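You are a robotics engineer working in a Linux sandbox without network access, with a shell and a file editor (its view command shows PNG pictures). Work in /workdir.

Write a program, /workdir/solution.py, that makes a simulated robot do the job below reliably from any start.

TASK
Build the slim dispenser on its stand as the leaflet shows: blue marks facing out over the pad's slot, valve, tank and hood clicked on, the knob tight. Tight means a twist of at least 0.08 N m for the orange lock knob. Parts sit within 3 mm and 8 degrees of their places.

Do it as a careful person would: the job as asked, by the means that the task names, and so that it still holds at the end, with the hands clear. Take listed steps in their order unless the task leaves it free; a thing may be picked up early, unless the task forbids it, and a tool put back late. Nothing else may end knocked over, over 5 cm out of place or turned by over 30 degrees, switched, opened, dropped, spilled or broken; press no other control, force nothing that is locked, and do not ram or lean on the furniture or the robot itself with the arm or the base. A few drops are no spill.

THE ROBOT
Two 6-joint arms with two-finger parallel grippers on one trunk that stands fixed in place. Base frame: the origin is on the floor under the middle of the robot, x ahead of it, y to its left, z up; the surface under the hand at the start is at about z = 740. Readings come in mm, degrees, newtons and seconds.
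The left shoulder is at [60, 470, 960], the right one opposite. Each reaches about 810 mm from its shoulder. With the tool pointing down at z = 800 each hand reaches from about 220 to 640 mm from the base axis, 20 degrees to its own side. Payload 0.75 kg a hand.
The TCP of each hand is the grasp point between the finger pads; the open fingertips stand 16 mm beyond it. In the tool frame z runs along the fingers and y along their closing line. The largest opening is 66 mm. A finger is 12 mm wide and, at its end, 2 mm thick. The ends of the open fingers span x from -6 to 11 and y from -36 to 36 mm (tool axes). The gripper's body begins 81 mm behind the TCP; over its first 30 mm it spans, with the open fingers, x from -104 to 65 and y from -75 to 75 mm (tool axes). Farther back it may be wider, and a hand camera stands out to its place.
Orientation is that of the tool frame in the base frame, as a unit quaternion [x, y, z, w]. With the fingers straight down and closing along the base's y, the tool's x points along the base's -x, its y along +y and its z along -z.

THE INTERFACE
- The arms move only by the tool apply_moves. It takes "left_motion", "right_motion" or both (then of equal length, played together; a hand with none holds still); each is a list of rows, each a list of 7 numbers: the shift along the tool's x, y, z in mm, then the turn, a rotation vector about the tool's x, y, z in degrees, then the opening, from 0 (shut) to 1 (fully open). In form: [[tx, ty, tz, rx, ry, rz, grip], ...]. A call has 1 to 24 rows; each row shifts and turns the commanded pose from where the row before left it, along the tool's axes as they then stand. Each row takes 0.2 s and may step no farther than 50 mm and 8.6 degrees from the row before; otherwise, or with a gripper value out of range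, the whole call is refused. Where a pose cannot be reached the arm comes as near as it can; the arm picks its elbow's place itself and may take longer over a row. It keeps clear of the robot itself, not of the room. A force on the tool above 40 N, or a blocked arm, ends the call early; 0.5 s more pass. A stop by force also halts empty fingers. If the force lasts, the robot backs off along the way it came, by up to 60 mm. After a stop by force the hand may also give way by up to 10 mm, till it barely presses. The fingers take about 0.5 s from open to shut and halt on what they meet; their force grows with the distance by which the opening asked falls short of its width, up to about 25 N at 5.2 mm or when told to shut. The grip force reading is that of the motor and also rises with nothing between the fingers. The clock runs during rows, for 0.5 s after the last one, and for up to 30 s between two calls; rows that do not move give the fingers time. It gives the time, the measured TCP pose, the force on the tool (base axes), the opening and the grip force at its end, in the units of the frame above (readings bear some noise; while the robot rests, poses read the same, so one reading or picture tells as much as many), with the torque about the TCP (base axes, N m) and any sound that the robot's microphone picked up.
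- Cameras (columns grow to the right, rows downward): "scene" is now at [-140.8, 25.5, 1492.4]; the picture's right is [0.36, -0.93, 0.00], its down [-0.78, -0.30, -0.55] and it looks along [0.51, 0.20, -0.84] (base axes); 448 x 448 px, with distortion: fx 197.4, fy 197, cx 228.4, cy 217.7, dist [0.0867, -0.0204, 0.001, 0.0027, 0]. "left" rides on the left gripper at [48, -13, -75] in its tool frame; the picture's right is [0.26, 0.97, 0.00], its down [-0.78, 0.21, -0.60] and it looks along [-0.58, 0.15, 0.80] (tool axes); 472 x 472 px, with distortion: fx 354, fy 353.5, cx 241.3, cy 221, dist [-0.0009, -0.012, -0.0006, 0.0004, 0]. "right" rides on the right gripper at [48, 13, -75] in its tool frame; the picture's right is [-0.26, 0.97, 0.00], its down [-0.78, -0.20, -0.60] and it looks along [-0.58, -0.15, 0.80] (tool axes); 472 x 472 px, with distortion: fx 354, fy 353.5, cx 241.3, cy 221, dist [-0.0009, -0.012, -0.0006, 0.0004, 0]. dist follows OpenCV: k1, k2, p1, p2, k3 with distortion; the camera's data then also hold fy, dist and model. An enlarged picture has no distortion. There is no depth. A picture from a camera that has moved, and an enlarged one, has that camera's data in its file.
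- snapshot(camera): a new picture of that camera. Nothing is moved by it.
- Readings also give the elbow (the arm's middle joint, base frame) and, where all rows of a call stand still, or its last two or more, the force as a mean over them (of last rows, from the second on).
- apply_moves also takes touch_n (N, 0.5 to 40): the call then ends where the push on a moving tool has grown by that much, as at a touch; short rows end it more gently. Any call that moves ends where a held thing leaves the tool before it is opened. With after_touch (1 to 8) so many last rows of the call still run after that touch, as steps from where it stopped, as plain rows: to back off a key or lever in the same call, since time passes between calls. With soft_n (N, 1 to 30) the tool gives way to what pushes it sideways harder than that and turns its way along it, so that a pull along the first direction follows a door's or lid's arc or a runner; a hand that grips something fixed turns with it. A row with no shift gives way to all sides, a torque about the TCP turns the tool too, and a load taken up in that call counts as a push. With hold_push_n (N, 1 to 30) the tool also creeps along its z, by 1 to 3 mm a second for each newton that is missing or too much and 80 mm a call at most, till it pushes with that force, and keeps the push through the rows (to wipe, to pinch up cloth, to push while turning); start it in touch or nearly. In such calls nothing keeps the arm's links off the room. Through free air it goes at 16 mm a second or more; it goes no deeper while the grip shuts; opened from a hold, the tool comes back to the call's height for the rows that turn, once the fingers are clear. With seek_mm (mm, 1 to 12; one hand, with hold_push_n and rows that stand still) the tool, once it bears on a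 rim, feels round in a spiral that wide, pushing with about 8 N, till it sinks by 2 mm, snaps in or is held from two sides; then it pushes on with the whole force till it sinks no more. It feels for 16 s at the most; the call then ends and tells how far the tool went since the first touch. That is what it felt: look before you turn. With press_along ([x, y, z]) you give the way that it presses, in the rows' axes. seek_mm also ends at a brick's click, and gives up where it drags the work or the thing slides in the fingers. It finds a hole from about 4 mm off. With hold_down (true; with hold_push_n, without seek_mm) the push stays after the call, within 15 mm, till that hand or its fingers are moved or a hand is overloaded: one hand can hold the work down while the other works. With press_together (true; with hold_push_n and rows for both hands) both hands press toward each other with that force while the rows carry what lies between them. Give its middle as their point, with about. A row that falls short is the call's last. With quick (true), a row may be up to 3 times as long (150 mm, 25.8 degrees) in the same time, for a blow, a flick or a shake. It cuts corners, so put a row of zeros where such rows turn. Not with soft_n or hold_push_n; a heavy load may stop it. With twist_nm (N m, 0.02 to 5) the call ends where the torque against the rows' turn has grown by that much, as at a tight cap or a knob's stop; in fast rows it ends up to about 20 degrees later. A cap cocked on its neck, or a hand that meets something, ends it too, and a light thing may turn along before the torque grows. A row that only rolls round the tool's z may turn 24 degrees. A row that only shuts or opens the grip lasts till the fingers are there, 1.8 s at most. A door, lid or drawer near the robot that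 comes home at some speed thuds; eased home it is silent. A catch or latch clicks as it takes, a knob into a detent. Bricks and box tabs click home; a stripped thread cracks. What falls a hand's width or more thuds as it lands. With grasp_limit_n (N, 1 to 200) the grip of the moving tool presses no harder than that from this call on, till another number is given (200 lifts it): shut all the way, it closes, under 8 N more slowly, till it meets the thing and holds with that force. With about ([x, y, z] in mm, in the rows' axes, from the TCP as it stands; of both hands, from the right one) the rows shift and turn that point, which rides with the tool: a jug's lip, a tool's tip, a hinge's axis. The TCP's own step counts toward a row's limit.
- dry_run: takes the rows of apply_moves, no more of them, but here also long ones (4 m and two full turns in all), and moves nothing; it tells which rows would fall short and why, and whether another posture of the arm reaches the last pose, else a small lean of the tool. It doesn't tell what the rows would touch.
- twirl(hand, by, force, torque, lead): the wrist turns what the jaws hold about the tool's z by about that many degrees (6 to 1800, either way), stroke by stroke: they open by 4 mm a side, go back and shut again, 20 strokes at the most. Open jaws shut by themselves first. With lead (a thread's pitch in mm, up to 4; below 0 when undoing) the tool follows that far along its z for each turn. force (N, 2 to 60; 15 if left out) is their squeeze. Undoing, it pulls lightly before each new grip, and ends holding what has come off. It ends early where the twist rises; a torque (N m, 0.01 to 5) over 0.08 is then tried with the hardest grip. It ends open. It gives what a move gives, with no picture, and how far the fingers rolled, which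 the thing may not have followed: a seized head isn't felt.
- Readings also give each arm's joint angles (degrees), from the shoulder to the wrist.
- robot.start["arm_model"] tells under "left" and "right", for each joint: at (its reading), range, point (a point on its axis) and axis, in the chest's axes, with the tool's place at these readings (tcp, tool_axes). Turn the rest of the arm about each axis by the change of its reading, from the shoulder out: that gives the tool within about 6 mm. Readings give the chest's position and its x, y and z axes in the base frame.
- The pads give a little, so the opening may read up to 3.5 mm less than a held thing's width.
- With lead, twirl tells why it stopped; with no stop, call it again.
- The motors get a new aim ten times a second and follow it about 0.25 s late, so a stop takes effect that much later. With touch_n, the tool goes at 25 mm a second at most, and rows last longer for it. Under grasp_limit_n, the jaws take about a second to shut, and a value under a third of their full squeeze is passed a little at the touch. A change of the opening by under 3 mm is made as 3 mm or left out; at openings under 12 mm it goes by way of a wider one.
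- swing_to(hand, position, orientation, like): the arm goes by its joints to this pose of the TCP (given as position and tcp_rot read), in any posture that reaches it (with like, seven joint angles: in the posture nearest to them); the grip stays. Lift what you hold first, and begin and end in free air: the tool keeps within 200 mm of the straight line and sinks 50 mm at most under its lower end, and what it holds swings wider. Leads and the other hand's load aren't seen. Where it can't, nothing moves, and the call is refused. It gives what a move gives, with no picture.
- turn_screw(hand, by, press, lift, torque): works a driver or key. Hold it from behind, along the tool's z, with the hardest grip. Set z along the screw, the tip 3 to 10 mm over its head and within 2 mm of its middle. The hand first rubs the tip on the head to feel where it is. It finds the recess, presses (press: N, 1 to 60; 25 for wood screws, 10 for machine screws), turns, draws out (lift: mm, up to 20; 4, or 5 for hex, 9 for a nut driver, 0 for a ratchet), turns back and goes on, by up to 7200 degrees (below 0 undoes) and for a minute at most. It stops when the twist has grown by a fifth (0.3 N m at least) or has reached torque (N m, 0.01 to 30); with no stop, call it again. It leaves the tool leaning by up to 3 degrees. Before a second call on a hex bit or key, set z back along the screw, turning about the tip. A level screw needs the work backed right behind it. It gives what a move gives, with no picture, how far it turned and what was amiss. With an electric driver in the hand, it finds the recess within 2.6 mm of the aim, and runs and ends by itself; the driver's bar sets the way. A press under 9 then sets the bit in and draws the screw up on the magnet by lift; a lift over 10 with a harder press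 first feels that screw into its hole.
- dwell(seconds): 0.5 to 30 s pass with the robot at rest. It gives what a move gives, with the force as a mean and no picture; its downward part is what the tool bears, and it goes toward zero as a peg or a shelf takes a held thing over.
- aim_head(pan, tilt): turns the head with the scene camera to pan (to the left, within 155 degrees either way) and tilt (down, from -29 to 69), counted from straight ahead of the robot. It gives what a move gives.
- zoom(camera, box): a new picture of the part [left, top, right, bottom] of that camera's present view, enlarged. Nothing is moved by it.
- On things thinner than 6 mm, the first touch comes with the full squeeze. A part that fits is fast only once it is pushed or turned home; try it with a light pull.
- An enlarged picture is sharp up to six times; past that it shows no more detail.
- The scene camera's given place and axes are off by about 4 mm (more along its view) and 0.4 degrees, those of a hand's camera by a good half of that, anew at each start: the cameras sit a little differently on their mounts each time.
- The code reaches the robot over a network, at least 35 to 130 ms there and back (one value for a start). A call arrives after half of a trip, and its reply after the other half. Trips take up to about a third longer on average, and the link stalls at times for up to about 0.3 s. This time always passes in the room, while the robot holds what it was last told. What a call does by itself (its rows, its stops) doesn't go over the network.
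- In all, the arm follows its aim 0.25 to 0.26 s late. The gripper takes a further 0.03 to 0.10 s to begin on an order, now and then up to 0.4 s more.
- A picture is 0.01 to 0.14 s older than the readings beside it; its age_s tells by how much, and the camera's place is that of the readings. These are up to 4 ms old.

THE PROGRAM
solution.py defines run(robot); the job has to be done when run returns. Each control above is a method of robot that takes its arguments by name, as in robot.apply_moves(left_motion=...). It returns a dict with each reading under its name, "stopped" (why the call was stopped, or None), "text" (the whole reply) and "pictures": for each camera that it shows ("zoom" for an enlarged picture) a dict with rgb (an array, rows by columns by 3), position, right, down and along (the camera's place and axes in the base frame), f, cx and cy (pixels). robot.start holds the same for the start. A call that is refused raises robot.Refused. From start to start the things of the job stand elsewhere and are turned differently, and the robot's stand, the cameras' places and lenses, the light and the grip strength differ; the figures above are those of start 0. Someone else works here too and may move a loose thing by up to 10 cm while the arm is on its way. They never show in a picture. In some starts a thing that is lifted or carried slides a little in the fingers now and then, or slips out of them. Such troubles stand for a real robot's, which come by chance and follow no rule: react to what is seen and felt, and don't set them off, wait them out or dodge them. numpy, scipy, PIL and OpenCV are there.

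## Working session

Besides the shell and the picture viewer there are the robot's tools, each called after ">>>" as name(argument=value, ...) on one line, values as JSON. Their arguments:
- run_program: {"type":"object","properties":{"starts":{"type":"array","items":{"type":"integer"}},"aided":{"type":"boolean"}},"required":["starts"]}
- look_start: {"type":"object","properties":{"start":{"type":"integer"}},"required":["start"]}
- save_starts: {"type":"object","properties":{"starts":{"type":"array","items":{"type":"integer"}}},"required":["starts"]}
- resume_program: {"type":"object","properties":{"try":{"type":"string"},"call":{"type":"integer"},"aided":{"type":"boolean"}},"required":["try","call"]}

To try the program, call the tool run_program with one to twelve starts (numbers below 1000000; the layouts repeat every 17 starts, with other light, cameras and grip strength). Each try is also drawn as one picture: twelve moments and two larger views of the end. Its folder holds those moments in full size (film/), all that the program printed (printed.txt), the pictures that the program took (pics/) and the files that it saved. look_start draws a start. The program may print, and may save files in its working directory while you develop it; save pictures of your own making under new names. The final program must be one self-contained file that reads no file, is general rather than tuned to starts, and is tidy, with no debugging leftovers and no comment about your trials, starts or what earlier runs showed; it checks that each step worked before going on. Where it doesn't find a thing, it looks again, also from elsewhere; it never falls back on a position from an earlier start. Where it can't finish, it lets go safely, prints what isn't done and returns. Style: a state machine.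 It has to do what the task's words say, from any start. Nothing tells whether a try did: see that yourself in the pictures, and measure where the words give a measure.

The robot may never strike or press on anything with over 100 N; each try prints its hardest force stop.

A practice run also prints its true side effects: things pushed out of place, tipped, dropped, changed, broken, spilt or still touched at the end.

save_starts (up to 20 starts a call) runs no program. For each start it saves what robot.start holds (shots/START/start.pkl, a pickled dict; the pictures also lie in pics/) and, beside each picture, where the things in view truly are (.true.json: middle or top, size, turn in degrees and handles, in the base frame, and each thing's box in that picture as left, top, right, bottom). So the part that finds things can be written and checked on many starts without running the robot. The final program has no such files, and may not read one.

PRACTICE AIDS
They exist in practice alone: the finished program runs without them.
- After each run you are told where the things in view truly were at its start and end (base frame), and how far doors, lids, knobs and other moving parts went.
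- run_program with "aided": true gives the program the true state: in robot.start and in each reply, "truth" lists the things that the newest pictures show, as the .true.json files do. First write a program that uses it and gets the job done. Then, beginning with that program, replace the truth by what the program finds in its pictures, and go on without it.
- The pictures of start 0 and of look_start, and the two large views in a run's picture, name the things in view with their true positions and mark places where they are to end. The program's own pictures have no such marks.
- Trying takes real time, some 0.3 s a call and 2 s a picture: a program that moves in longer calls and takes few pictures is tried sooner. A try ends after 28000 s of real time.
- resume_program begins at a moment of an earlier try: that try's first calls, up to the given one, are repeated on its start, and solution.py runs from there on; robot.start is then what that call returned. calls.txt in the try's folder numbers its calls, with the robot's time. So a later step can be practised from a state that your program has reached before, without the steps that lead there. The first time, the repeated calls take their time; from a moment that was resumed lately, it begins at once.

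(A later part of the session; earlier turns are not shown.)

```bash
cd /workdir && cat src/k_build.py
```

```text
# --------------------------------------------------------------------------- the job

SUPPORT = dict(nozzle='stand', pump='nozzle', valve='pump', tank='stand', pad='stand', strainer='tank', hood='tank', knob='hood')
RIM = dict(PASSING, tank=9, hood=6)     # how far above its seat a part meets the rim that it goes into or over
INSIDE = dict(                          # and from where on it is caught there, so that pulling it back could undo the stack
    nozzle=15, pump=4.5, valve=4.5, tank=4.5, pad=8, strainer=20, hood=3.3, knob=8)
PROUD = dict(valve=1.5, tank=1.5, hood=1.5, knob=6.2)   # and how far it rests till it is clicked or screwed on
SETTLING = dict(strainer=0, knob=1)     # N; these go down by themselves, and a push would only rock the stack
CLICKS = ('valve', 'tank', 'hood')
TOPS = dict(                            # the opening and the height at which the fingertips press on a part
    nozzle=(17, 40), pump=(19, 36), valve=(0, 19), tank=(36, 152), pad=(0, 63), strainer=(31, 37), hood=(40, 24))
BASE = np.array(list(product((-48, 33), (-28, 28), (29, 52))))          # the regions that are watched while a part goes on
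TOP = np.array(list(product((-33, 33), (-28, 28), (160, 187))))
TWIST = 0.11                            # N m; what the knob needs, with a margin for the reading
PATIENCE = 10                           # setbacks with one part before giving up


class Builder:
    """The state machine. Each state is a method that returns the next one."""

    def __init__(self, robot):
        self.world, self.refusal = World(robot), robot.Refused
        self.link, self.todo = self.world.link, list(PARTS)
        self.move = self.hand = self.part = self.shun = self.arc = self.trouble = None
        self.setbacks = self.pecks = self.presses = self.unheard = 0
        self.heights, self.twists, self.drag = [], [], None

    def run(self):
        state = self.wake
        while state:
            try:
                state = state()
            except (Setback, self.refusal) as trouble:
                self.setbacks, self.trouble = self.setbacks + 1, trouble
                state = self.recover if self.setbacks < PATIENCE + 4 else None
        print('Not fitted: %s; %s.' % (', '.join(self.todo), self.trouble) if self.todo else 'The dispenser is built.')

    # ----------------------------------------------------------------------- finding and choosing

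    def wake(self):
        for hand in self.world.hands:
            self.world.gauge(hand)
        return self.survey

    def survey(self):
        world = self.world
        for hand in world.hands:
            world.park(hand)
        if not self.todo or self.setbacks >= PATIENCE:
            return None
        view = world.panorama()
        if self.setbacks and self.part and (self.unsupported(0) or not self.part.found):
            self.take_stock(view)
        world.search(view, self.todo, self.part if self.part and self.part.name == self.todo[0] else None)
        return self.plan if world.things[self.todo[0]].found else self.scout

    def take_stock(self, view):
        """Puts the parts that are no longer on their seats back on the list."""
        things = self.world.things
        for name in reversed(PARTS):
            if name not in self.todo:
                things[name].found = self.world.observe(view, things[name]) is not False
        self.todo = [name for name in PARTS if name in self.todo or not things[name].found]

    def scout(self):
        """Looks for the next part with the hands' cameras, on its seat and from over several places of the bench."""
        world = self.world
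        due = world.things[self.todo[0]]
        places = [(x, y, TABLE) for x, y in ((350, -170), (330, 50), (350, 270), (520, 200), (520, -110))]
        for place in [apply(world.stand.pose @ due.kind.seat, due.shape.middle)] * world.stand.found + places:
            hand = world.hands[int(place[1] < 0)]
            T = vantage(world, hand, np.array([place]), leans=(-15, 0, 15, 30), distances=(330, 400))
            if T is not None:
                world.travel(hand, T)
                hand.drift()
                world.search(hand.lens.view(), [name for name in self.todo if not world.things[name].found], due)
                world.park(hand)
            if due.found:
                return self.plan
        raise Setback('the %s is nowhere to be seen' % due.name)

    def plan(self):
        """Chooses the next move: of the next part, or else of a later one that is in its way."""
        world = self.world
        part = self.part = world.things[self.todo[0]]
        if self.mounted() and (self.presses < 4 or part.kind in (HOOD, KNOB)):      # pulling these would undo the stack
            return self.wind if part.kind is KNOB and not self.tight() else self.press
        self.shun, self.pecks, self.presses, self.heights, self.twists = None, 0, 0, [], []
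        self.move = Planner(world, part, self.setbacks).first_move()
        for other in sorted(self.near(part, 120), key=lambda thing: np.linalg.norm(thing.middle - part.middle)):
            if self.move is None and other.name in self.todo and Planner(world, part, without=[other]).first_move():
                self.shun = part.middle
                self.move = Planner(world, other, self.setbacks, shun=self.shun).first_move()
        self.move = self.move or best_shove(world, part, self.setbacks)
        if self.move is None:
            raise Setback('no hand can take the %s' % part.name)
        self.hand, self.part = self.move.hand, self.move.part
        return self.approach

    def near(self, part, reach):
        return [thing for thing in self.world.known([part]) if thing.name not in ('leaflet', 'neighbour')
                and np.linalg.norm(thing.middle - part.middle) < reach + thing.shape.radius]

    # ----------------------------------------------------------------------- picking up

    def gripping(self):
        """The tool's pose for the planned grip, as the part lies now."""
        return self.part.pose @ self.move.grip.pose

    def confirm(self, others=()):
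        """Measures the part with the hand that is about to take it."""
        part = self.part
        part.found = bool(self.world.look(self.hand.lens, [part, *others], part.corners))
        if not part.found or max(gap(part.pose, self.move.start)) > 30:
            raise Setback('the %s is not where it was' % part.name)

    def approach(self):
        self.hand.arm.set_opening(self.move.grip.opening)
        self.world.travel(self.hand, backed(self.gripping(), STANDOFF))
        self.part.loosen(lying_cover(2.0, 2.0), self.part.middle)
        self.confirm(self.near(self.part, 50))
        return self.shove if len(self.move.path) else self.grasp

    def shove(self):
        """Pushes a part that no hand can take to where one can."""
        hand, part = self.hand, self.part
        hand.glide(backed(self.gripping(), 40))
        self.confirm()
        hand.glide(self.gripping(), 8)
        hand.arm.touching, path = True, part.pose @ self.move.path
        part.found, self.setbacks = False, self.setbacks + 1
        hand.follow([T for a, b in zip(path, path[1:]) for T in line(a, b, 6)] + [path[-2]])
        hand.withdraw()
        return self.survey

    def grasp(self):
        hand, part = self.hand, self.part
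        hand.glide(backed(self.gripping(), 35))
        for back in (14, 3):
            self.confirm()
            hand.steer(backed(self.gripping(), back))
        self.confirm()
        for _ in range(3):
            hand.creep(self.gripping())
            if np.linalg.norm(hand.miss(self.gripping())) < 1.2:
                break
        hand.arm.touching = True
        hand.arm.set_opening(0, grasp_limit_n=200)
        if abs(hand.width - self.move.grip.width + 1.3) > 3:
            raise Setback('the fingers missed the %s' % part.name)
        hand.drift()
        hand.held, hand.held_width = part, hand.width
        part.hang_on(hand.tool)
        self.inspect()
        return self.lift

    def inspect(self):
        """Measures how the part sits in the fingers."""
        hand, part = self.hand, self.part
        for mm, degrees in ((1.0, 2.0), (4.0, 8.0)):
            part.loosen(spread(mm, degrees), apply(hand.pose, TIP))
            if self.world.look(hand.lens, [part]) is not False:
                return
        raise Setback('the %s does not show in the fingers' % part.name)

    def lift(self):
        self.hand.glide(raised(self.hand.pose, rise(self.world, self.part)), 7)
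        self.hand.arm.touching = False
        self.inspect()
        return self.carry

    # ----------------------------------------------------------------------- putting in place

    def support(self):
        return self.world.things[SUPPORT[self.part.name]]

    def unsupported(self, misses=2):
        """Whether the top of the stack has been missed in more views than that."""
        return self.support().kind in (TANK, HOOD) and self.support().name not in self.todo and self.support().misses > misses

    def seat(self):
        """Where the part belongs, going by the thing that it goes on."""
        return self.support().pose @ inv(self.support().kind.seat) @ self.part.kind.seat

    def offset(self):
        """How far the part is to the side of its seat and above it, in mm, and how far it is turned from it."""
        error, turns = inv(self.seat()) @ self.part.pose, self.part.kind.turns
        turned = min(gap(error, spin(z=a))[1] for a in turns) if turns else angle(error[:3, 2], UP)
        return np.hypot(error[0, 3], error[1, 3]), error[2, 3], turned

    def mounted(self):
        aside, height, turned = self.offset()
        return aside < 3.5 and turned < 9 and -4 < height < INSIDE[self.part.name] + 0.7

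    def placing(self, height=0.0):
        """The tool's pose that holds the part so high over its goal. After misses, the aim circles round the seat."""
        under = self.support() if self.move.seats else self.world.stand
        dither = turn(UP * 137 * self.pecks)[0] * np.clip(0.25 * (self.pecks - 2), 0, 0.9)
        return pose(dither + UP * height) @ under.pose @ inv(under.kind.seat) @ self.move.goal @ inv(self.part.local)

    def foot(self):
        return self.part.local[:3, 3]

    def miss(self, height=0.0):
        """From so high over its goal to where the foot of the part is."""
        return self.hand.miss(self.placing(height), self.foot())

    def carry(self):
        world, hand, part = self.world, self.hand, self.part
        aside = self.setbacks >= PATIENCE or self.unsupported()
        move = Planner(world, part, shun=world.stand.middle if aside else self.shun).first_move()
        if move is None:
            raise Setback('there is no place for the %s' % part.name)
        self.move = move
        world.travel(hand, self.placing(PASSING[part.name] + 30 if move.seats else LIFT))
        self.inspect()
        if not move.seats:
            return self.set_down
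        joint = apply(self.seat(), part.shape.points[::3] * (1, 1, 0) + UP * (RIM[part.name] + 2))
        self.watch()
        T = vantage(world, world.other(hand), joint, unit(joint.mean(0) - hand.camera.pose[:3, 3]), [part])
        if T is not None:
            world.travel(world.other(hand), T)
        return self.align

    def watch(self):
        """Measures the part against what it goes on, with each camera that has them in sight, and gives what each one
        tells. Where a camera misses it, the part or the arm is not where it seems, and it looks again with more doubt."""
        world, part = self.world, self.part
        site = np.r_[part.corners, apply(world.stand.pose, BASE if part.kind.seat[2, 3] < 100 else TOP)]
        things = list(dict.fromkeys([part, self.support(), world.stand] + [world.things['tank']] * (part.kind is PAD)))
        before, seen = part.pose, []
        if part.name in MARKS and not part.marked:
            world.look(world.head, [part])
        for hand in world.hands:
            if hand.lens.covers(part.corners) and gap(hand.camera.pose, part.pose)[0] < 450:
                seen.append(world.look(hand.lens, things, site))
                if seen[-1] is False:
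                    frame, doubt = (self.hand.tool, spread(5.0, 1.0)) if self.hand.held else (part, spread(3.0, 4.0))
                    frame.loosen(doubt, part.middle)
                    seen[-1] = world.look(hand.lens, things, site)
        if gap(before, part.pose)[1] > 90:
            raise Setback('the %s faces the wrong way' % part.name)
        return seen

    def align(self):
        """Brings the part down to just over the rim, in line with it. The hood has next to no play."""
        hand, name = self.hand, self.part.name
        rim = RIM[name]
        for height in sorted({PASSING[name] + 17, rim + 17, rim + 10}, reverse=True):
            if height < self.miss()[2] + 2:
                if False in self.watch() and not self.pecks and self.setbacks < 3:
                    raise Setback('the cameras disagree about the %s' % name)
                hand.steer(self.placing(height), self.foot())
        for _ in range(3):
            self.watch()
            error = twist_between(hand.pose, self.placing())[3:]
            if np.linalg.norm(error) < 1.5 and (name != 'hood' or abs(error[2]) < 0.4):
                break
            hand.glide(self.placing(rim + 8), 6)
        if self.unsupported():
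            raise Setback('the %s is not on its seat' % self.support().name)
        hand.creep(self.placing(rim + 4), self.foot())
        self.watch()
        for _ in range(4):
            miss = self.miss(rim)
            if np.hypot(miss[0], miss[1]) < 0.7:
                break
            hand.creep(self.placing(rim + max(miss[2] - 0.5, 2)), self.foot())
        return self.insert

    def set_down(self):
        self.hand.glide(self.placing(12), 6)
        self.hand.descend(self.placing(), self.foot())
        return self.release

    def insert(self):
        """Lowers the part onto its seat. Where it lands on the rim instead, it is lifted off for another go."""
        hand, name = self.hand, self.part.name
        before, proud = self.miss()[2], PROUD.get(name, 0)
        for _ in range(3):
            hand.descend(self.placing(proud), self.foot(), RIM[name] - proud)
            if not proud + 2.5 < self.miss()[2] < RIM[name] - 1:
                break
        hand.bear((SETTLING.get(name, 4),))
        self.support().loosen(spread(0.3, 0.1), self.support().middle)
        self.inspect()
        self.watch()
        _, height, turned = self.offset()
        sinking = proud + 2.5 < height < min(before, RIM[name]) - 1.5
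        if height < INSIDE[name] and turned < (4 if name == 'hood' else 8) and not sinking:
            return self.click if name in CLICKS else self.release
        hand.bear((0,))
        if sinking:
            return self.insert
        hand.creep(self.placing(max(RIM[name] + 5, height + 4)), self.foot())
        hand.arm.touching = False
        self.pecks += 1
        if self.pecks % 8 == 0:
            raise Setback('the %s does not go in' % name)
        return self.align

    def click(self):
        self.hand.bear((10, 16, 22), self.latched)
        self.hand.bear((0,))
        return self.release

    def release(self):
        hand, part = self.hand, self.part
        hand.held = None
        part.hang_on(self.world.stand)
        hand.arm.set_opening(hand.held_width + 14)
        hand.withdraw(10 * (part.pose[2, 2] > 0.9))
        if not self.move.seats:
            part.loosen(spread(1.5, 2.0), part.middle)
        return self.verify if self.move.seats else self.survey

    # ----------------------------------------------------------------------- making fast

    def latched(self):
        """Whether as many catches were heard to hold as there should be by now."""
        wanted = sum(name not in self.todo[1:] for name in CLICKS)
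        return self.link.snaps - self.link.pops + self.unheard >= wanted

    def reach_top(self, thing, height, opening):
        """Brings the handiest hand near to the top of a part that sits in its place."""
        world, point = self.world, apply(thing.pose, UP * height)
        hand, self.arc = widest_arc(world, thing, point, opening)
        self.hand = hand
        world.park(world.other(hand))
        hand.arm.set_opening(opening)
        world.travel(hand, backed(pose(point) @ self.arc[len(self.arc) // 2], 45))
        self.review()

    def review(self):
        """Measures the part anew where it sits."""
        for thing, doubt in ((self.support(), spread(0.5, 0.2)), (self.part, spread(1.5, 1.5))):
            if thing is not self.world.stand:
                thing.loosen(doubt, thing.middle)
        self.part.found = any(self.watch())
        if not self.part.found or not self.mounted():
            raise Setback('the %s is not on its seat' % self.part.name)

    def press(self):
        """Presses the part home with the fingertips, and all that lies under it. The catches do not take under a
        push on the knob, so the fingertips go on the hood to both sides of it. A loose part is also set upright."""
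        thing = self.support() if self.part.kind is KNOB else self.part
        opening, height = TOPS[thing.name]
        self.presses += 1
        self.reach_top(thing, height, opening)
        hand, T = self.hand, self.arc[len(self.arc) // 2]
        edge = TIP + (5 * (T[2, 0] < -0.1), 0, 0)

        def touching(above):
            return pose(apply(thing.pose, UP * height) + UP * above - apply(T, edge)) @ T

        hand.glide(touching(10), 8)
        self.watch()
        hand.creep(touching(4), edge)
        hand.descend(touching(0), edge)
        if thing.name in CLICKS:
            hand.bear((6, 11, 16, 21, 26)[:3 + self.presses], self.latched)
        else:
            hand.bear((3,))
            hand.creep(pose((apply(self.seat(), UP * height) - apply(thing.pose, UP * height)) * (1, 1, 0)) @ hand.pose)
            hand.bear((8,))
        hand.bear((3,))
        hand.withdraw(15)
        return self.verify

    def around(self, i, sunk=0.0):
        """A pose of the arc round the knob. Leaning fingers reach a little past its axis, so as not to slide off."""
        ahead = self.arc[i][:3, 2] * (1, 1, 0)
        return pose(apply(self.part.pose, UP * (4 + 3 * np.linalg.norm(ahead) - sunk)) + 5 * ahead) @ self.arc[i]

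    def stroke(self, stops, grip):
        """Turns the knob along the arc with a grip of so many N. Gives the mean of the twists read at the stops after
        the first, or None where the fingers lost hold."""
        hand, first, twists = self.hand, stops[0], []
        here = min(range(len(self.arc)), key=lambda i: gap(self.arc[i], hand.pose)[1])
        hand.follow([self.around(i) for i in [*range(here, first, -1), first]])
        self.review()
        for _ in range(2):
            if np.linalg.norm(hand.miss(self.around(first))) > 0.6:
                hand.creep(self.around(first))
        hand.arm.touching = True
        if grip:
            hand.arm.set_opening(0, grasp_limit_n=grip)
        for start, end in zip(stops, stops[1:]):
            if hand.arm.follow([hand.as_read(self.around(i, (i - first) / (stops[-1] - first))) for i in range(start + 1, end + 1)]):
                hand.arm.set_opening(42)
                hand.withdraw()
                return None
            twists.append(hand.twist_about(self.part.middle))
        hand.arm.set_opening(42)
        hand.arm.touching = False
        return np.mean(twists)

    def tight(self):
        return sum(twist > TWIST for twist in self.twists) >= 2

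    def wind(self):
        """Brings the open fingers round the knob."""
        self.reach_top(self.part, 6, 42)
        self.hand.glide(self.around(len(self.arc) // 2), 8)
        self.drag = None
        return self.run_down

    def run_down(self):
        """Runs the knob down its thread, with a grip so light that it hardly rocks the stack."""
        stalled = len(self.heights) > 3 and self.heights[-4] - 0.3 < self.heights[-1] < 3
        if stalled or len(self.heights) * len(self.arc) > 700:
            return self.tighten
        held = self.stroke((0, len(self.arc) - 1), 1.5) is not None
        self.heights.append(self.offset()[1])
        return self.run_down if held else self.wind

    def tighten(self):
        """Turns the knob on in short, firm strokes, which slip when it is tight. The twist on it is what the arm
        reads beyond its own drag, as felt with open fingers."""
        stops = np.unique(np.clip(len(self.arc) // 2 + np.array([-5, 0, 2, 4]), 0, len(self.arc) - 1))
        if self.drag is None:
            self.drag = self.stroke(stops, 0)
            return self.wind if self.drag is None else self.tighten
        if len(self.twists) > 60:
            raise Setback('the knob does not get tight')
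        twist = self.stroke(stops, min(9 + 1.5 * sum(twist > TWIST / 2 for twist in self.twists), 18))
        self.twists.append(0.0 if twist is None else twist - self.drag)
        if twist is None:
            return self.wind
        if not self.tight():
            return self.tighten
        self.hand.withdraw()
        return self.verify

    def verify(self):
        """Goes on to the next part only when this one is seen to be home and heard to be fast."""
        part = self.part
        self.review()
        if part.kind is KNOB and not self.tight():
            return self.wind
        (_, height, turned), fast = self.offset(), self.latched() or part.name not in PROUD
        if self.presses < 4 and not (fast and (height < 1.3 and turned < 3.5 or part.kind is KNOB or self.presses > 1)):
            return self.press
        if height > 2.5 + (part.kind is KNOB) or not (fast or self.setbacks > 2):
            raise Setback('the %s does not go home' % part.name)
        if part.name in PROUD:
            self.unheard = sum(name not in self.todo[1:] for name in CLICKS) - self.link.snaps + self.link.pops
        part.put(self.world.stand.pose @ part.kind.seat, spread(0.4, 0.3), self.world.stand)
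        self.todo.remove(part.name)
        self.setbacks = self.presses = 0
        return self.survey

    # ----------------------------------------------------------------------- setbacks

    def recover(self):
        """Carries on with a part that is still in the fingers; else backs the hands off and looks at everything anew."""
        world = self.world
        for hand in world.hands:
            if hand.held and hand.width < hand.held_width - 2.5:
                hand.held.found, hand.held = False, None
            if hand.held:
                world.park(world.other(hand))
                if self.move.seats and self.mounted():
                    return self.release
                low = world.clearance(hand, hand.q, hand.width, [hand.held], (hand.held.kind, hand.held.local)) < 10
                return self.lift if low else self.carry
            if hand.arm.touching or world.clearance(hand, hand.q, hand.width) < 10:
                hand.arm.set_opening(hand.width + 14)
                hand.withdraw()
        return self.survey


def run(robot):
    Builder(robot).run()
```

```bash
cd /workdir && cat src/e_arm.py src/g_hand.py
```

```text
# --------------------------------------------------------------------------- moving an arm

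STIFFNESS = np.array([1.5, 3.8, 3.2, 0.5, 1.0, 0.3])        # N m per degree
JITTER = np.diag([0.45, 0.45, 0.45, 0.2, 0.2, 0.2]) ** 2    # the error that each move brings anew


class Setback(Exception):
    """A step did not work out; the state machine decides how to go on."""


def nudged(T, twist):
    return pose(T[:3, 3] + twist[:3], turn(twist[3:]) @ T[:3, :3])


def twist_between(A, B):
    return np.r_[B[:3, 3] - A[:3, 3], turn_of(B @ inv(A))]


def line(A, B, mm=35.0, degrees=7.0):
    far, turned = gap(A, B)
    n = int(max(1, np.ceil(far / mm), np.ceil(turned / degrees)))
    return [blend(A, B, (i + 1) / n) for i in range(n)]


class Link:
    """The robot with its newest reading. A catch snaps as it takes and pops as it lets go; both are counted."""

    def __init__(self, robot):
        self.robot, self.reading, self.snaps, self.pops = robot, robot.start, 0, 0

    def call(self, control, **arguments):
        self.reading = getattr(self.robot, control)(**arguments)
        for row in self.reading['text'].split('\n'):
            if row.startswith('heard'):
                self.snaps, self.pops = self.snaps + row.count('snap'), self.pops + row.count('pop')
        return self.reading

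    def snapshot(self, camera):
        return self.robot.snapshot(camera=camera)['pictures'][camera]

    def zoom(self, camera, box):
        return self.robot.zoom(camera=camera, box=[int(round(v)) for v in box])['pictures']['zoom']


class Arm:
    """Moves one arm in terms of its readings. Each joint trails its aim by a steady sag and by the slack of its
    friction, on the side that it last came from; both are learnt as it goes, while the tool touches nothing."""

    def __init__(self, link, side):
        self.link, self.side = link, side
        self.chain = Chain(link.robot.start['arm_model'][side], chest_of(link.robot.start))
        self.aim, self.solved = self.read, (None, None)
        self.sag, self.scale, self.ways = np.zeros(6), np.ones(6), np.zeros(6)
        self.cover = np.diag(np.r_[np.full(6, 0.4), np.full(6, 0.2)] ** 2)
        self.grip, self.touching = min(self.width / WIDEST, 1.0), False

    def reading(self, name):
        return np.array(self.link.reading[self.side + '_' + name], float)

    @property
    def read(self):
        return tool_of(self.link.reading, self.side)

    @property
    def width(self):
        return float(self.reading('grip_width'))

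    @property
    def force(self):
        return self.reading('wrist_force')

    @property
    def q(self):
        if self.solved[0] is not self.link.reading:
            q = self.chain.solve(self.read)
            self.solved = self.link.reading, self.reading('joint angles')[TURNING] if np.isnan(q).any() else q
        return self.solved[1]

    def friction(self, q):
        """Degrees by which each moving joint usually trails its aim; the shoulder's share grows with its load."""
        wrist = apply(self.chain.tool(q), self.chain.wrist) - self.chain.shoulder
        return np.array([0.26, 0.1 + 0.0015 * np.hypot(wrist[0], wrist[1]), 0.42, 0.15, 0.1, 0.15])

    def lead(self, q, ways):
        return self.sag + self.scale * self.friction(q) * ways

    def aim_for(self, q, lead):
        return nudged(self.chain.tool(q), self.chain.jacobian(q) @ lead)

    def learn(self, moved):
        J = self.chain.jacobian(self.q)
        slopes = np.c_[J, J * self.friction(self.q) * self.ways]
        self.cover += np.diag(np.r_[np.full(6, min(0.035 + 0.012 * moved, 0.4)), np.full(6, 0.01)] ** 2)
        gain = self.cover @ slopes.T @ np.linalg.inv(slopes @ self.cover @ slopes.T + JITTER)
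        step = gain @ (twist_between(self.read, self.aim) - J @ self.lead(self.q, self.ways))
        self.sag, self.scale = self.sag + step[:6], np.clip(self.scale + step[6:], 0.5, 1.8)
        self.cover -= gain @ slopes @ self.cover

    def send(self, aims, **options):
        """Plays the poses as rows. Returns why the robot ended early, or None."""
        poses = []
        for T in aims:
            poses += line(poses[-1] if poses else self.aim, T, 49.0, 8.5)
        for first in range(0, len(poses), 24):
            rows = []
            for T in poses[first:first + 24]:
                step = inv(self.aim) @ T
                rows.append([*map(float, step[:3, 3]), *map(float, turn_of(step)), float(self.grip)])
                self.aim = T
            reply = self.link.call('apply_moves', **{self.side + '_motion': rows}, **options)
            trouble = reply['stopped'] or next((l for l in reply['text'].split('\n') if 'out of reach' in l), None)
            if trouble:
                self.aim, self.sag, self.ways = self.read, np.zeros(6), np.zeros(6)
                self.cover[:6, :6] += np.eye(6) * 0.5 ** 2
                return trouble
        return None

    def follow(self, postures, **options):
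        """Takes the joints through the postures."""
        start = last = self.q
        aims = []
        for q in postures:
            self.ways = np.where(np.abs(q - last) > 0.005, np.sign(q - last), self.ways)
            aims.append(self.aim_for(q, self.lead(q, self.ways)))
            last = q
        trouble = self.send(aims, **options)
        if not trouble and not self.touching:
            self.learn(np.abs(self.q - start)[:3].sum() + 0.2 * np.abs(self.q - start)[3:].sum())
        return trouble

    def creep(self, point, step, mm):
        """Moves a point of the tool by a small step. The aim is only shifted, as that is far more exact than turning
        it; the shift is the one that works out best once each joint has taken up its slack."""
        J, band = self.chain.jacobian(self.q), self.scale * self.friction(self.q)
        effect = (lever(self.read[:3, :3] @ point) @ J)[:3] * np.array([[1], [1], [0.4]])
        doubt = (0.12 * band) ** 2 * (effect ** 2).sum(0)
        grid = np.array(list(product(np.linspace(-1, 1, 13), repeat=3)))
        best = step
        for reach in (24, 8, 2.5, 0.8, 0.2):
            shifts = best + reach * grid
            taut = self.ways + shifts @ np.linalg.inv(J)[:, :3].T / band
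            ways = np.clip(taut, -1, 1)
            miss = ((taut - ways) * band) @ effect.T - step * (1, 1, 0.4)
            chosen = np.argmin((miss ** 2).sum(1) + (ways - self.ways) ** 2 @ doubt + 1e-3 * (shifts ** 2).sum(1))
            best = shifts[chosen]
        self.ways = ways[chosen]
        rows = int(np.linalg.norm(step) / mm) + 1
        return self.send([pose(best * (i + 1) / rows) @ self.aim for i in range(rows)])

    def push(self, force, rows=4):
        """Builds up a force (N, base frame) where the tool is, by giving each joint the deflection that it takes."""
        torque = np.degrees(self.chain.jacobian(self.q)[:3].T @ force) / 1000
        self.ways, self.touching = np.clip(torque / (0.3 * STIFFNESS * self.friction(self.q)), -1, 1), True
        aim = self.aim_for(self.q, self.lead(self.q, self.ways) + torque / STIFFNESS)
        return self.send([blend(self.aim, aim, (i + 1) / rows) for i in range(rows)])

    def sweep(self, q_from, q_to, mm=35.0):
        """Postures along the straight way in joint space, a row apart."""
        probe = [self.chain.tool(q_from + s * (q_to - q_from)) for s in np.linspace(0, 1, 9)]
        steps = np.array([gap(a, b) for a, b in zip(probe, probe[1:])]).max(0) * 8
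        n = int(max(1, np.ceil(steps[0] / mm), np.ceil(steps[1] / 7.0)))
        return list(np.linspace(q_from, q_to, n + 1)[1:])

    def set_opening(self, mm, **options):
        self.grip = float(np.clip(mm / WIDEST, 0, 1))
        return self.send([self.aim], **options)


# --------------------------------------------------------------------------- a hand with its camera

FLEX = spread(1.8, 0.6)                 # what the joints' offsets leave unexplained
BODY_SHAPE = Shape([moved(block(*solid.half[:2], -solid.half[2], solid.half[2], 'dark'), solid.placed) for solid in BODY])
LIMB_SHAPE = Shape([block(35, 35, -20, 325, 'dark')])


class Hand:
    """One arm in terms of where its tool truly is."""

    def __init__(self, link, belief, side):
        self.link, self.side, self.arm = link, side, Arm(link, side)
        self.chain = self.arm.chain
        self.joints = Joints(belief, self.arm)
        self.tool = Frame(belief, np.eye(4), self.joints, FLEX)
        picture = link.robot.start['pictures'][side]
        self.camera = Frame(belief, inv(self.arm.read) @ camera_of(picture), self.tool, spread(2.4, 0.25))
        self.lens = Lens(link, side, picture, self.camera)
        self.low, self.high = (self.chain.limits + (5, -5)).T
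        self.low[[2, 4]] = 20, 14
        self.held, self.held_width, self.drifted_at = None, 0.0, self.arm.read
        self.home = self.chain.solve(leaning(self.chain.shoulder + (230, 0, 75), 0, 0))

    @property
    def pose(self):
        return self.tool.pose

    @property
    def q(self):
        return self.arm.q + self.joints.offsets

    @property
    def width(self):
        return round(self.arm.width, 1)

    def posture(self, T):
        """True joint angles for a true pose, or None where the arm cannot take it."""
        q = self.chain.solve(T @ inv(self.tool.local))
        return q if self.allows(q) else None

    def allows(self, q):
        return ((self.low < q - self.joints.offsets) & (q - self.joints.offsets < self.high)).all(-1)

    def strain(self, T):
        """How awkward one pose or many are for the arm, from 0 to infinity."""
        q = self.chain.solve(T @ inv(self.tool.local))
        near = np.maximum(self.low + (10, 15, 50, 70, 25, 25) - q, q - self.high + (10, 10, 25, 70, 12, 25))
        return np.where(self.allows(q), (np.maximum(near / (10, 10, 20, 40, 15, 20), 0) ** 2).sum(-1), np.inf)

    def at(self, q):
        return self.chain.tool(q) @ self.tool.local

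    def skeleton(self, q):
        """Shoulder, elbow and wrist."""
        moves = self.chain.links(q)
        return np.array([apply(moves[i], self.chain.points[i]) for i in (1, 2, 4)])

    def spheres(self, q):
        """Centres and radii of balls that enclose the arm and its gripper."""
        shoulder, elbow, wrist = self.skeleton(q)
        gripper = apply(self.at(q), [(0, 40, -100), (0, -40, -100), (-65, 0, -120), (35, 0, -100), (0, 0, -45), (0, 0, -5)])
        centres = np.r_[np.linspace(shoulder, elbow, 6), np.linspace(elbow, wrist, 7)[1:], gripper]
        return centres, np.r_[np.full(12, 45.0), 52, 52, 58, 48, 55, 38]

    def blockers(self, own_view):
        fingers = [(finger_shape(self.width), self.pose)]
        if own_view:
            return fingers
        joints = self.skeleton(self.q)
        limbs = [(LIMB_SHAPE, pose(a, align(UP, b - a))) for a, b in zip(joints, joints[1:])]
        return fingers + [(BODY_SHAPE, self.pose)] + limbs

    def drift(self):
        """Lets go of what was known about the flex, by as much as the arm has moved."""
        mm, degrees = gap(self.drifted_at, self.arm.read)
        if mm + degrees > 0.3:
            kept = np.exp(-(mm / 200 + degrees / 40) ** 2 / 2 - 0.002 - mm / 3000)
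            self.tool.fade(kept)
            self.tool.belief.cover[self.tool.slot, self.tool.slot] += (1 - kept ** 2) * FLEX
            self.tool.local, self.drifted_at = blend(np.eye(4), self.tool.local, kept), self.arm.read

    def as_read(self, T):
        q = self.chain.solve(T @ inv(self.tool.local))
        if np.isnan(q).any():
            raise Setback('a pose lies out of reach')
        return q - self.joints.offsets

    def checked(self, trouble):
        if self.held and self.arm.width < self.held_width - 2.5:
            raise Setback('the %s slipped out' % self.held.name)
        if trouble:
            raise Setback('the %s arm was stopped: %s' % (self.side, trouble))

    def follow(self, poses):
        self.checked(self.arm.follow([self.as_read(T) for T in poses]))

    def glide(self, T, mm=12.0):
        """A straight move."""
        self.follow(line(self.pose, T, mm, mm / 3))

    def creep(self, T, point=TIP, mm=4.0):
        """A short move that brings a point of the tool to where the pose has it."""
        self.checked(self.arm.creep(point, -self.miss(T, point), mm))

    def steer(self, T, point=TIP):
        """Creeps to a pose, or glides where the tool also has to turn."""
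        if gap(self.pose, T)[1] > 1.2:
            self.glide(T, 6)
        else:
            self.creep(T, point)

    def descend(self, T, point, rim=0.0):
        """Lets a point of the tool down to where a pose has it, or till it gets no further. The steps are short round
        the height of the rim; below that the tool is guided, and only large errors to the side are steered against."""
        self.arm.touching, owed, step = True, 0.0, 0.0
        for _ in range(24):
            miss = self.miss(T, point)
            if miss[2] < -1.5 or owed > (2 if miss[2] < rim + 1 else step + 1):
                break
            step, aside = np.clip(abs(miss[2] - rim) - 1.5, 1.5, np.clip(miss[2] + 1, 1.5, 5)), miss * (1, 1, 0)
            if miss[2] < rim - 1:
                aside *= max(1 - 1.3 / max(np.linalg.norm(aside), 0.1), 0)
            self.creep(pose(-aside - UP * step) @ self.pose, point)
            owed = max(0.8 * owed + step - (miss[2] - self.miss(T, point)[2]) - 0.15 * step, 0)

    def bear(self, forces, enough=lambda: False):
        """Pushes down with one force after the other, as long as the tool stays on what it bears on."""
        start = self.pose
        for force in forces:
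            self.checked(self.arm.push(-UP * force))
            if enough() or gap(start, self.pose)[0] > 9:
                break

    def withdraw(self, rise=0.0):
        """Lifts the tool by so many mm and backs it off along its z, as far as the arm allows."""
        start = raised(self.pose, rise)
        ends = [backed(start, mm) for mm in (60, 45, 30, 15)]
        self.follow(line(self.pose, start, 5) + line(start, next((T for T in ends if self.posture(T) is not None), start), 12))
        self.arm.touching = False

    def miss(self, T, point=TIP):
        """From where a pose has a point of the tool to where it is."""
        return apply(self.pose, point) - apply(T, point)

    def twist_about(self, point):
        """The torque on the tool about the upright through a point, in N m."""
        return self.arm.reading('moment')[2] + np.cross(self.pose[:3, 3] - point, self.arm.force)[2] / 1000

    def swing(self, route):
        """A move through the postures of a route."""
        stops = [self.arm.q] + [q - self.joints.offsets for q in route]
        self.checked(self.arm.follow([q for a, b in zip(stops, stops[1:]) for q in self.arm.sweep(a, b, 22.0 if self.held else 35.0)]))


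class Lens:
    """Takes enlarged pictures of given places."""

    def __init__(self, link, name, picture, frame):
        self.link, self.name, self.frame = link, name, frame
        self.f, self.centre, self.size = picture['f'], np.array([picture['cx'], picture['cy']]), len(picture['rgb'])

    def pixels(self, points):
        local = apply(inv(self.frame.pose), points)
        return self.centre + self.f * local[..., :2] / np.maximum(local[..., 2:], 1.0)

    def covers(self, points):
        return (np.abs(self.pixels(points) - self.size / 2) < self.size / 2).all(-1).mean() > 0.2

    def view(self, points=None, margin=0.0):
        """A picture of the points with so many mm round them; of everything where none are given."""
        low, high = np.zeros(2), np.full(2, self.size)
        if points is not None:
            uv = self.pixels(points)
            extra = self.f * margin / np.linalg.norm(points - self.frame.pose[:3, 3], axis=1).min()
            low, high = np.clip(uv.min(0) - extra, 0, self.size), np.clip(uv.max(0) + extra, 0, self.size)
        half = max((high - low).max(), self.size / 6) / 2
        middle = np.clip((low + high) / 2, half, self.size - half)
        return View(self.link.zoom(self.name, [*(middle - half), *(middle + half)]), self.frame)
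```

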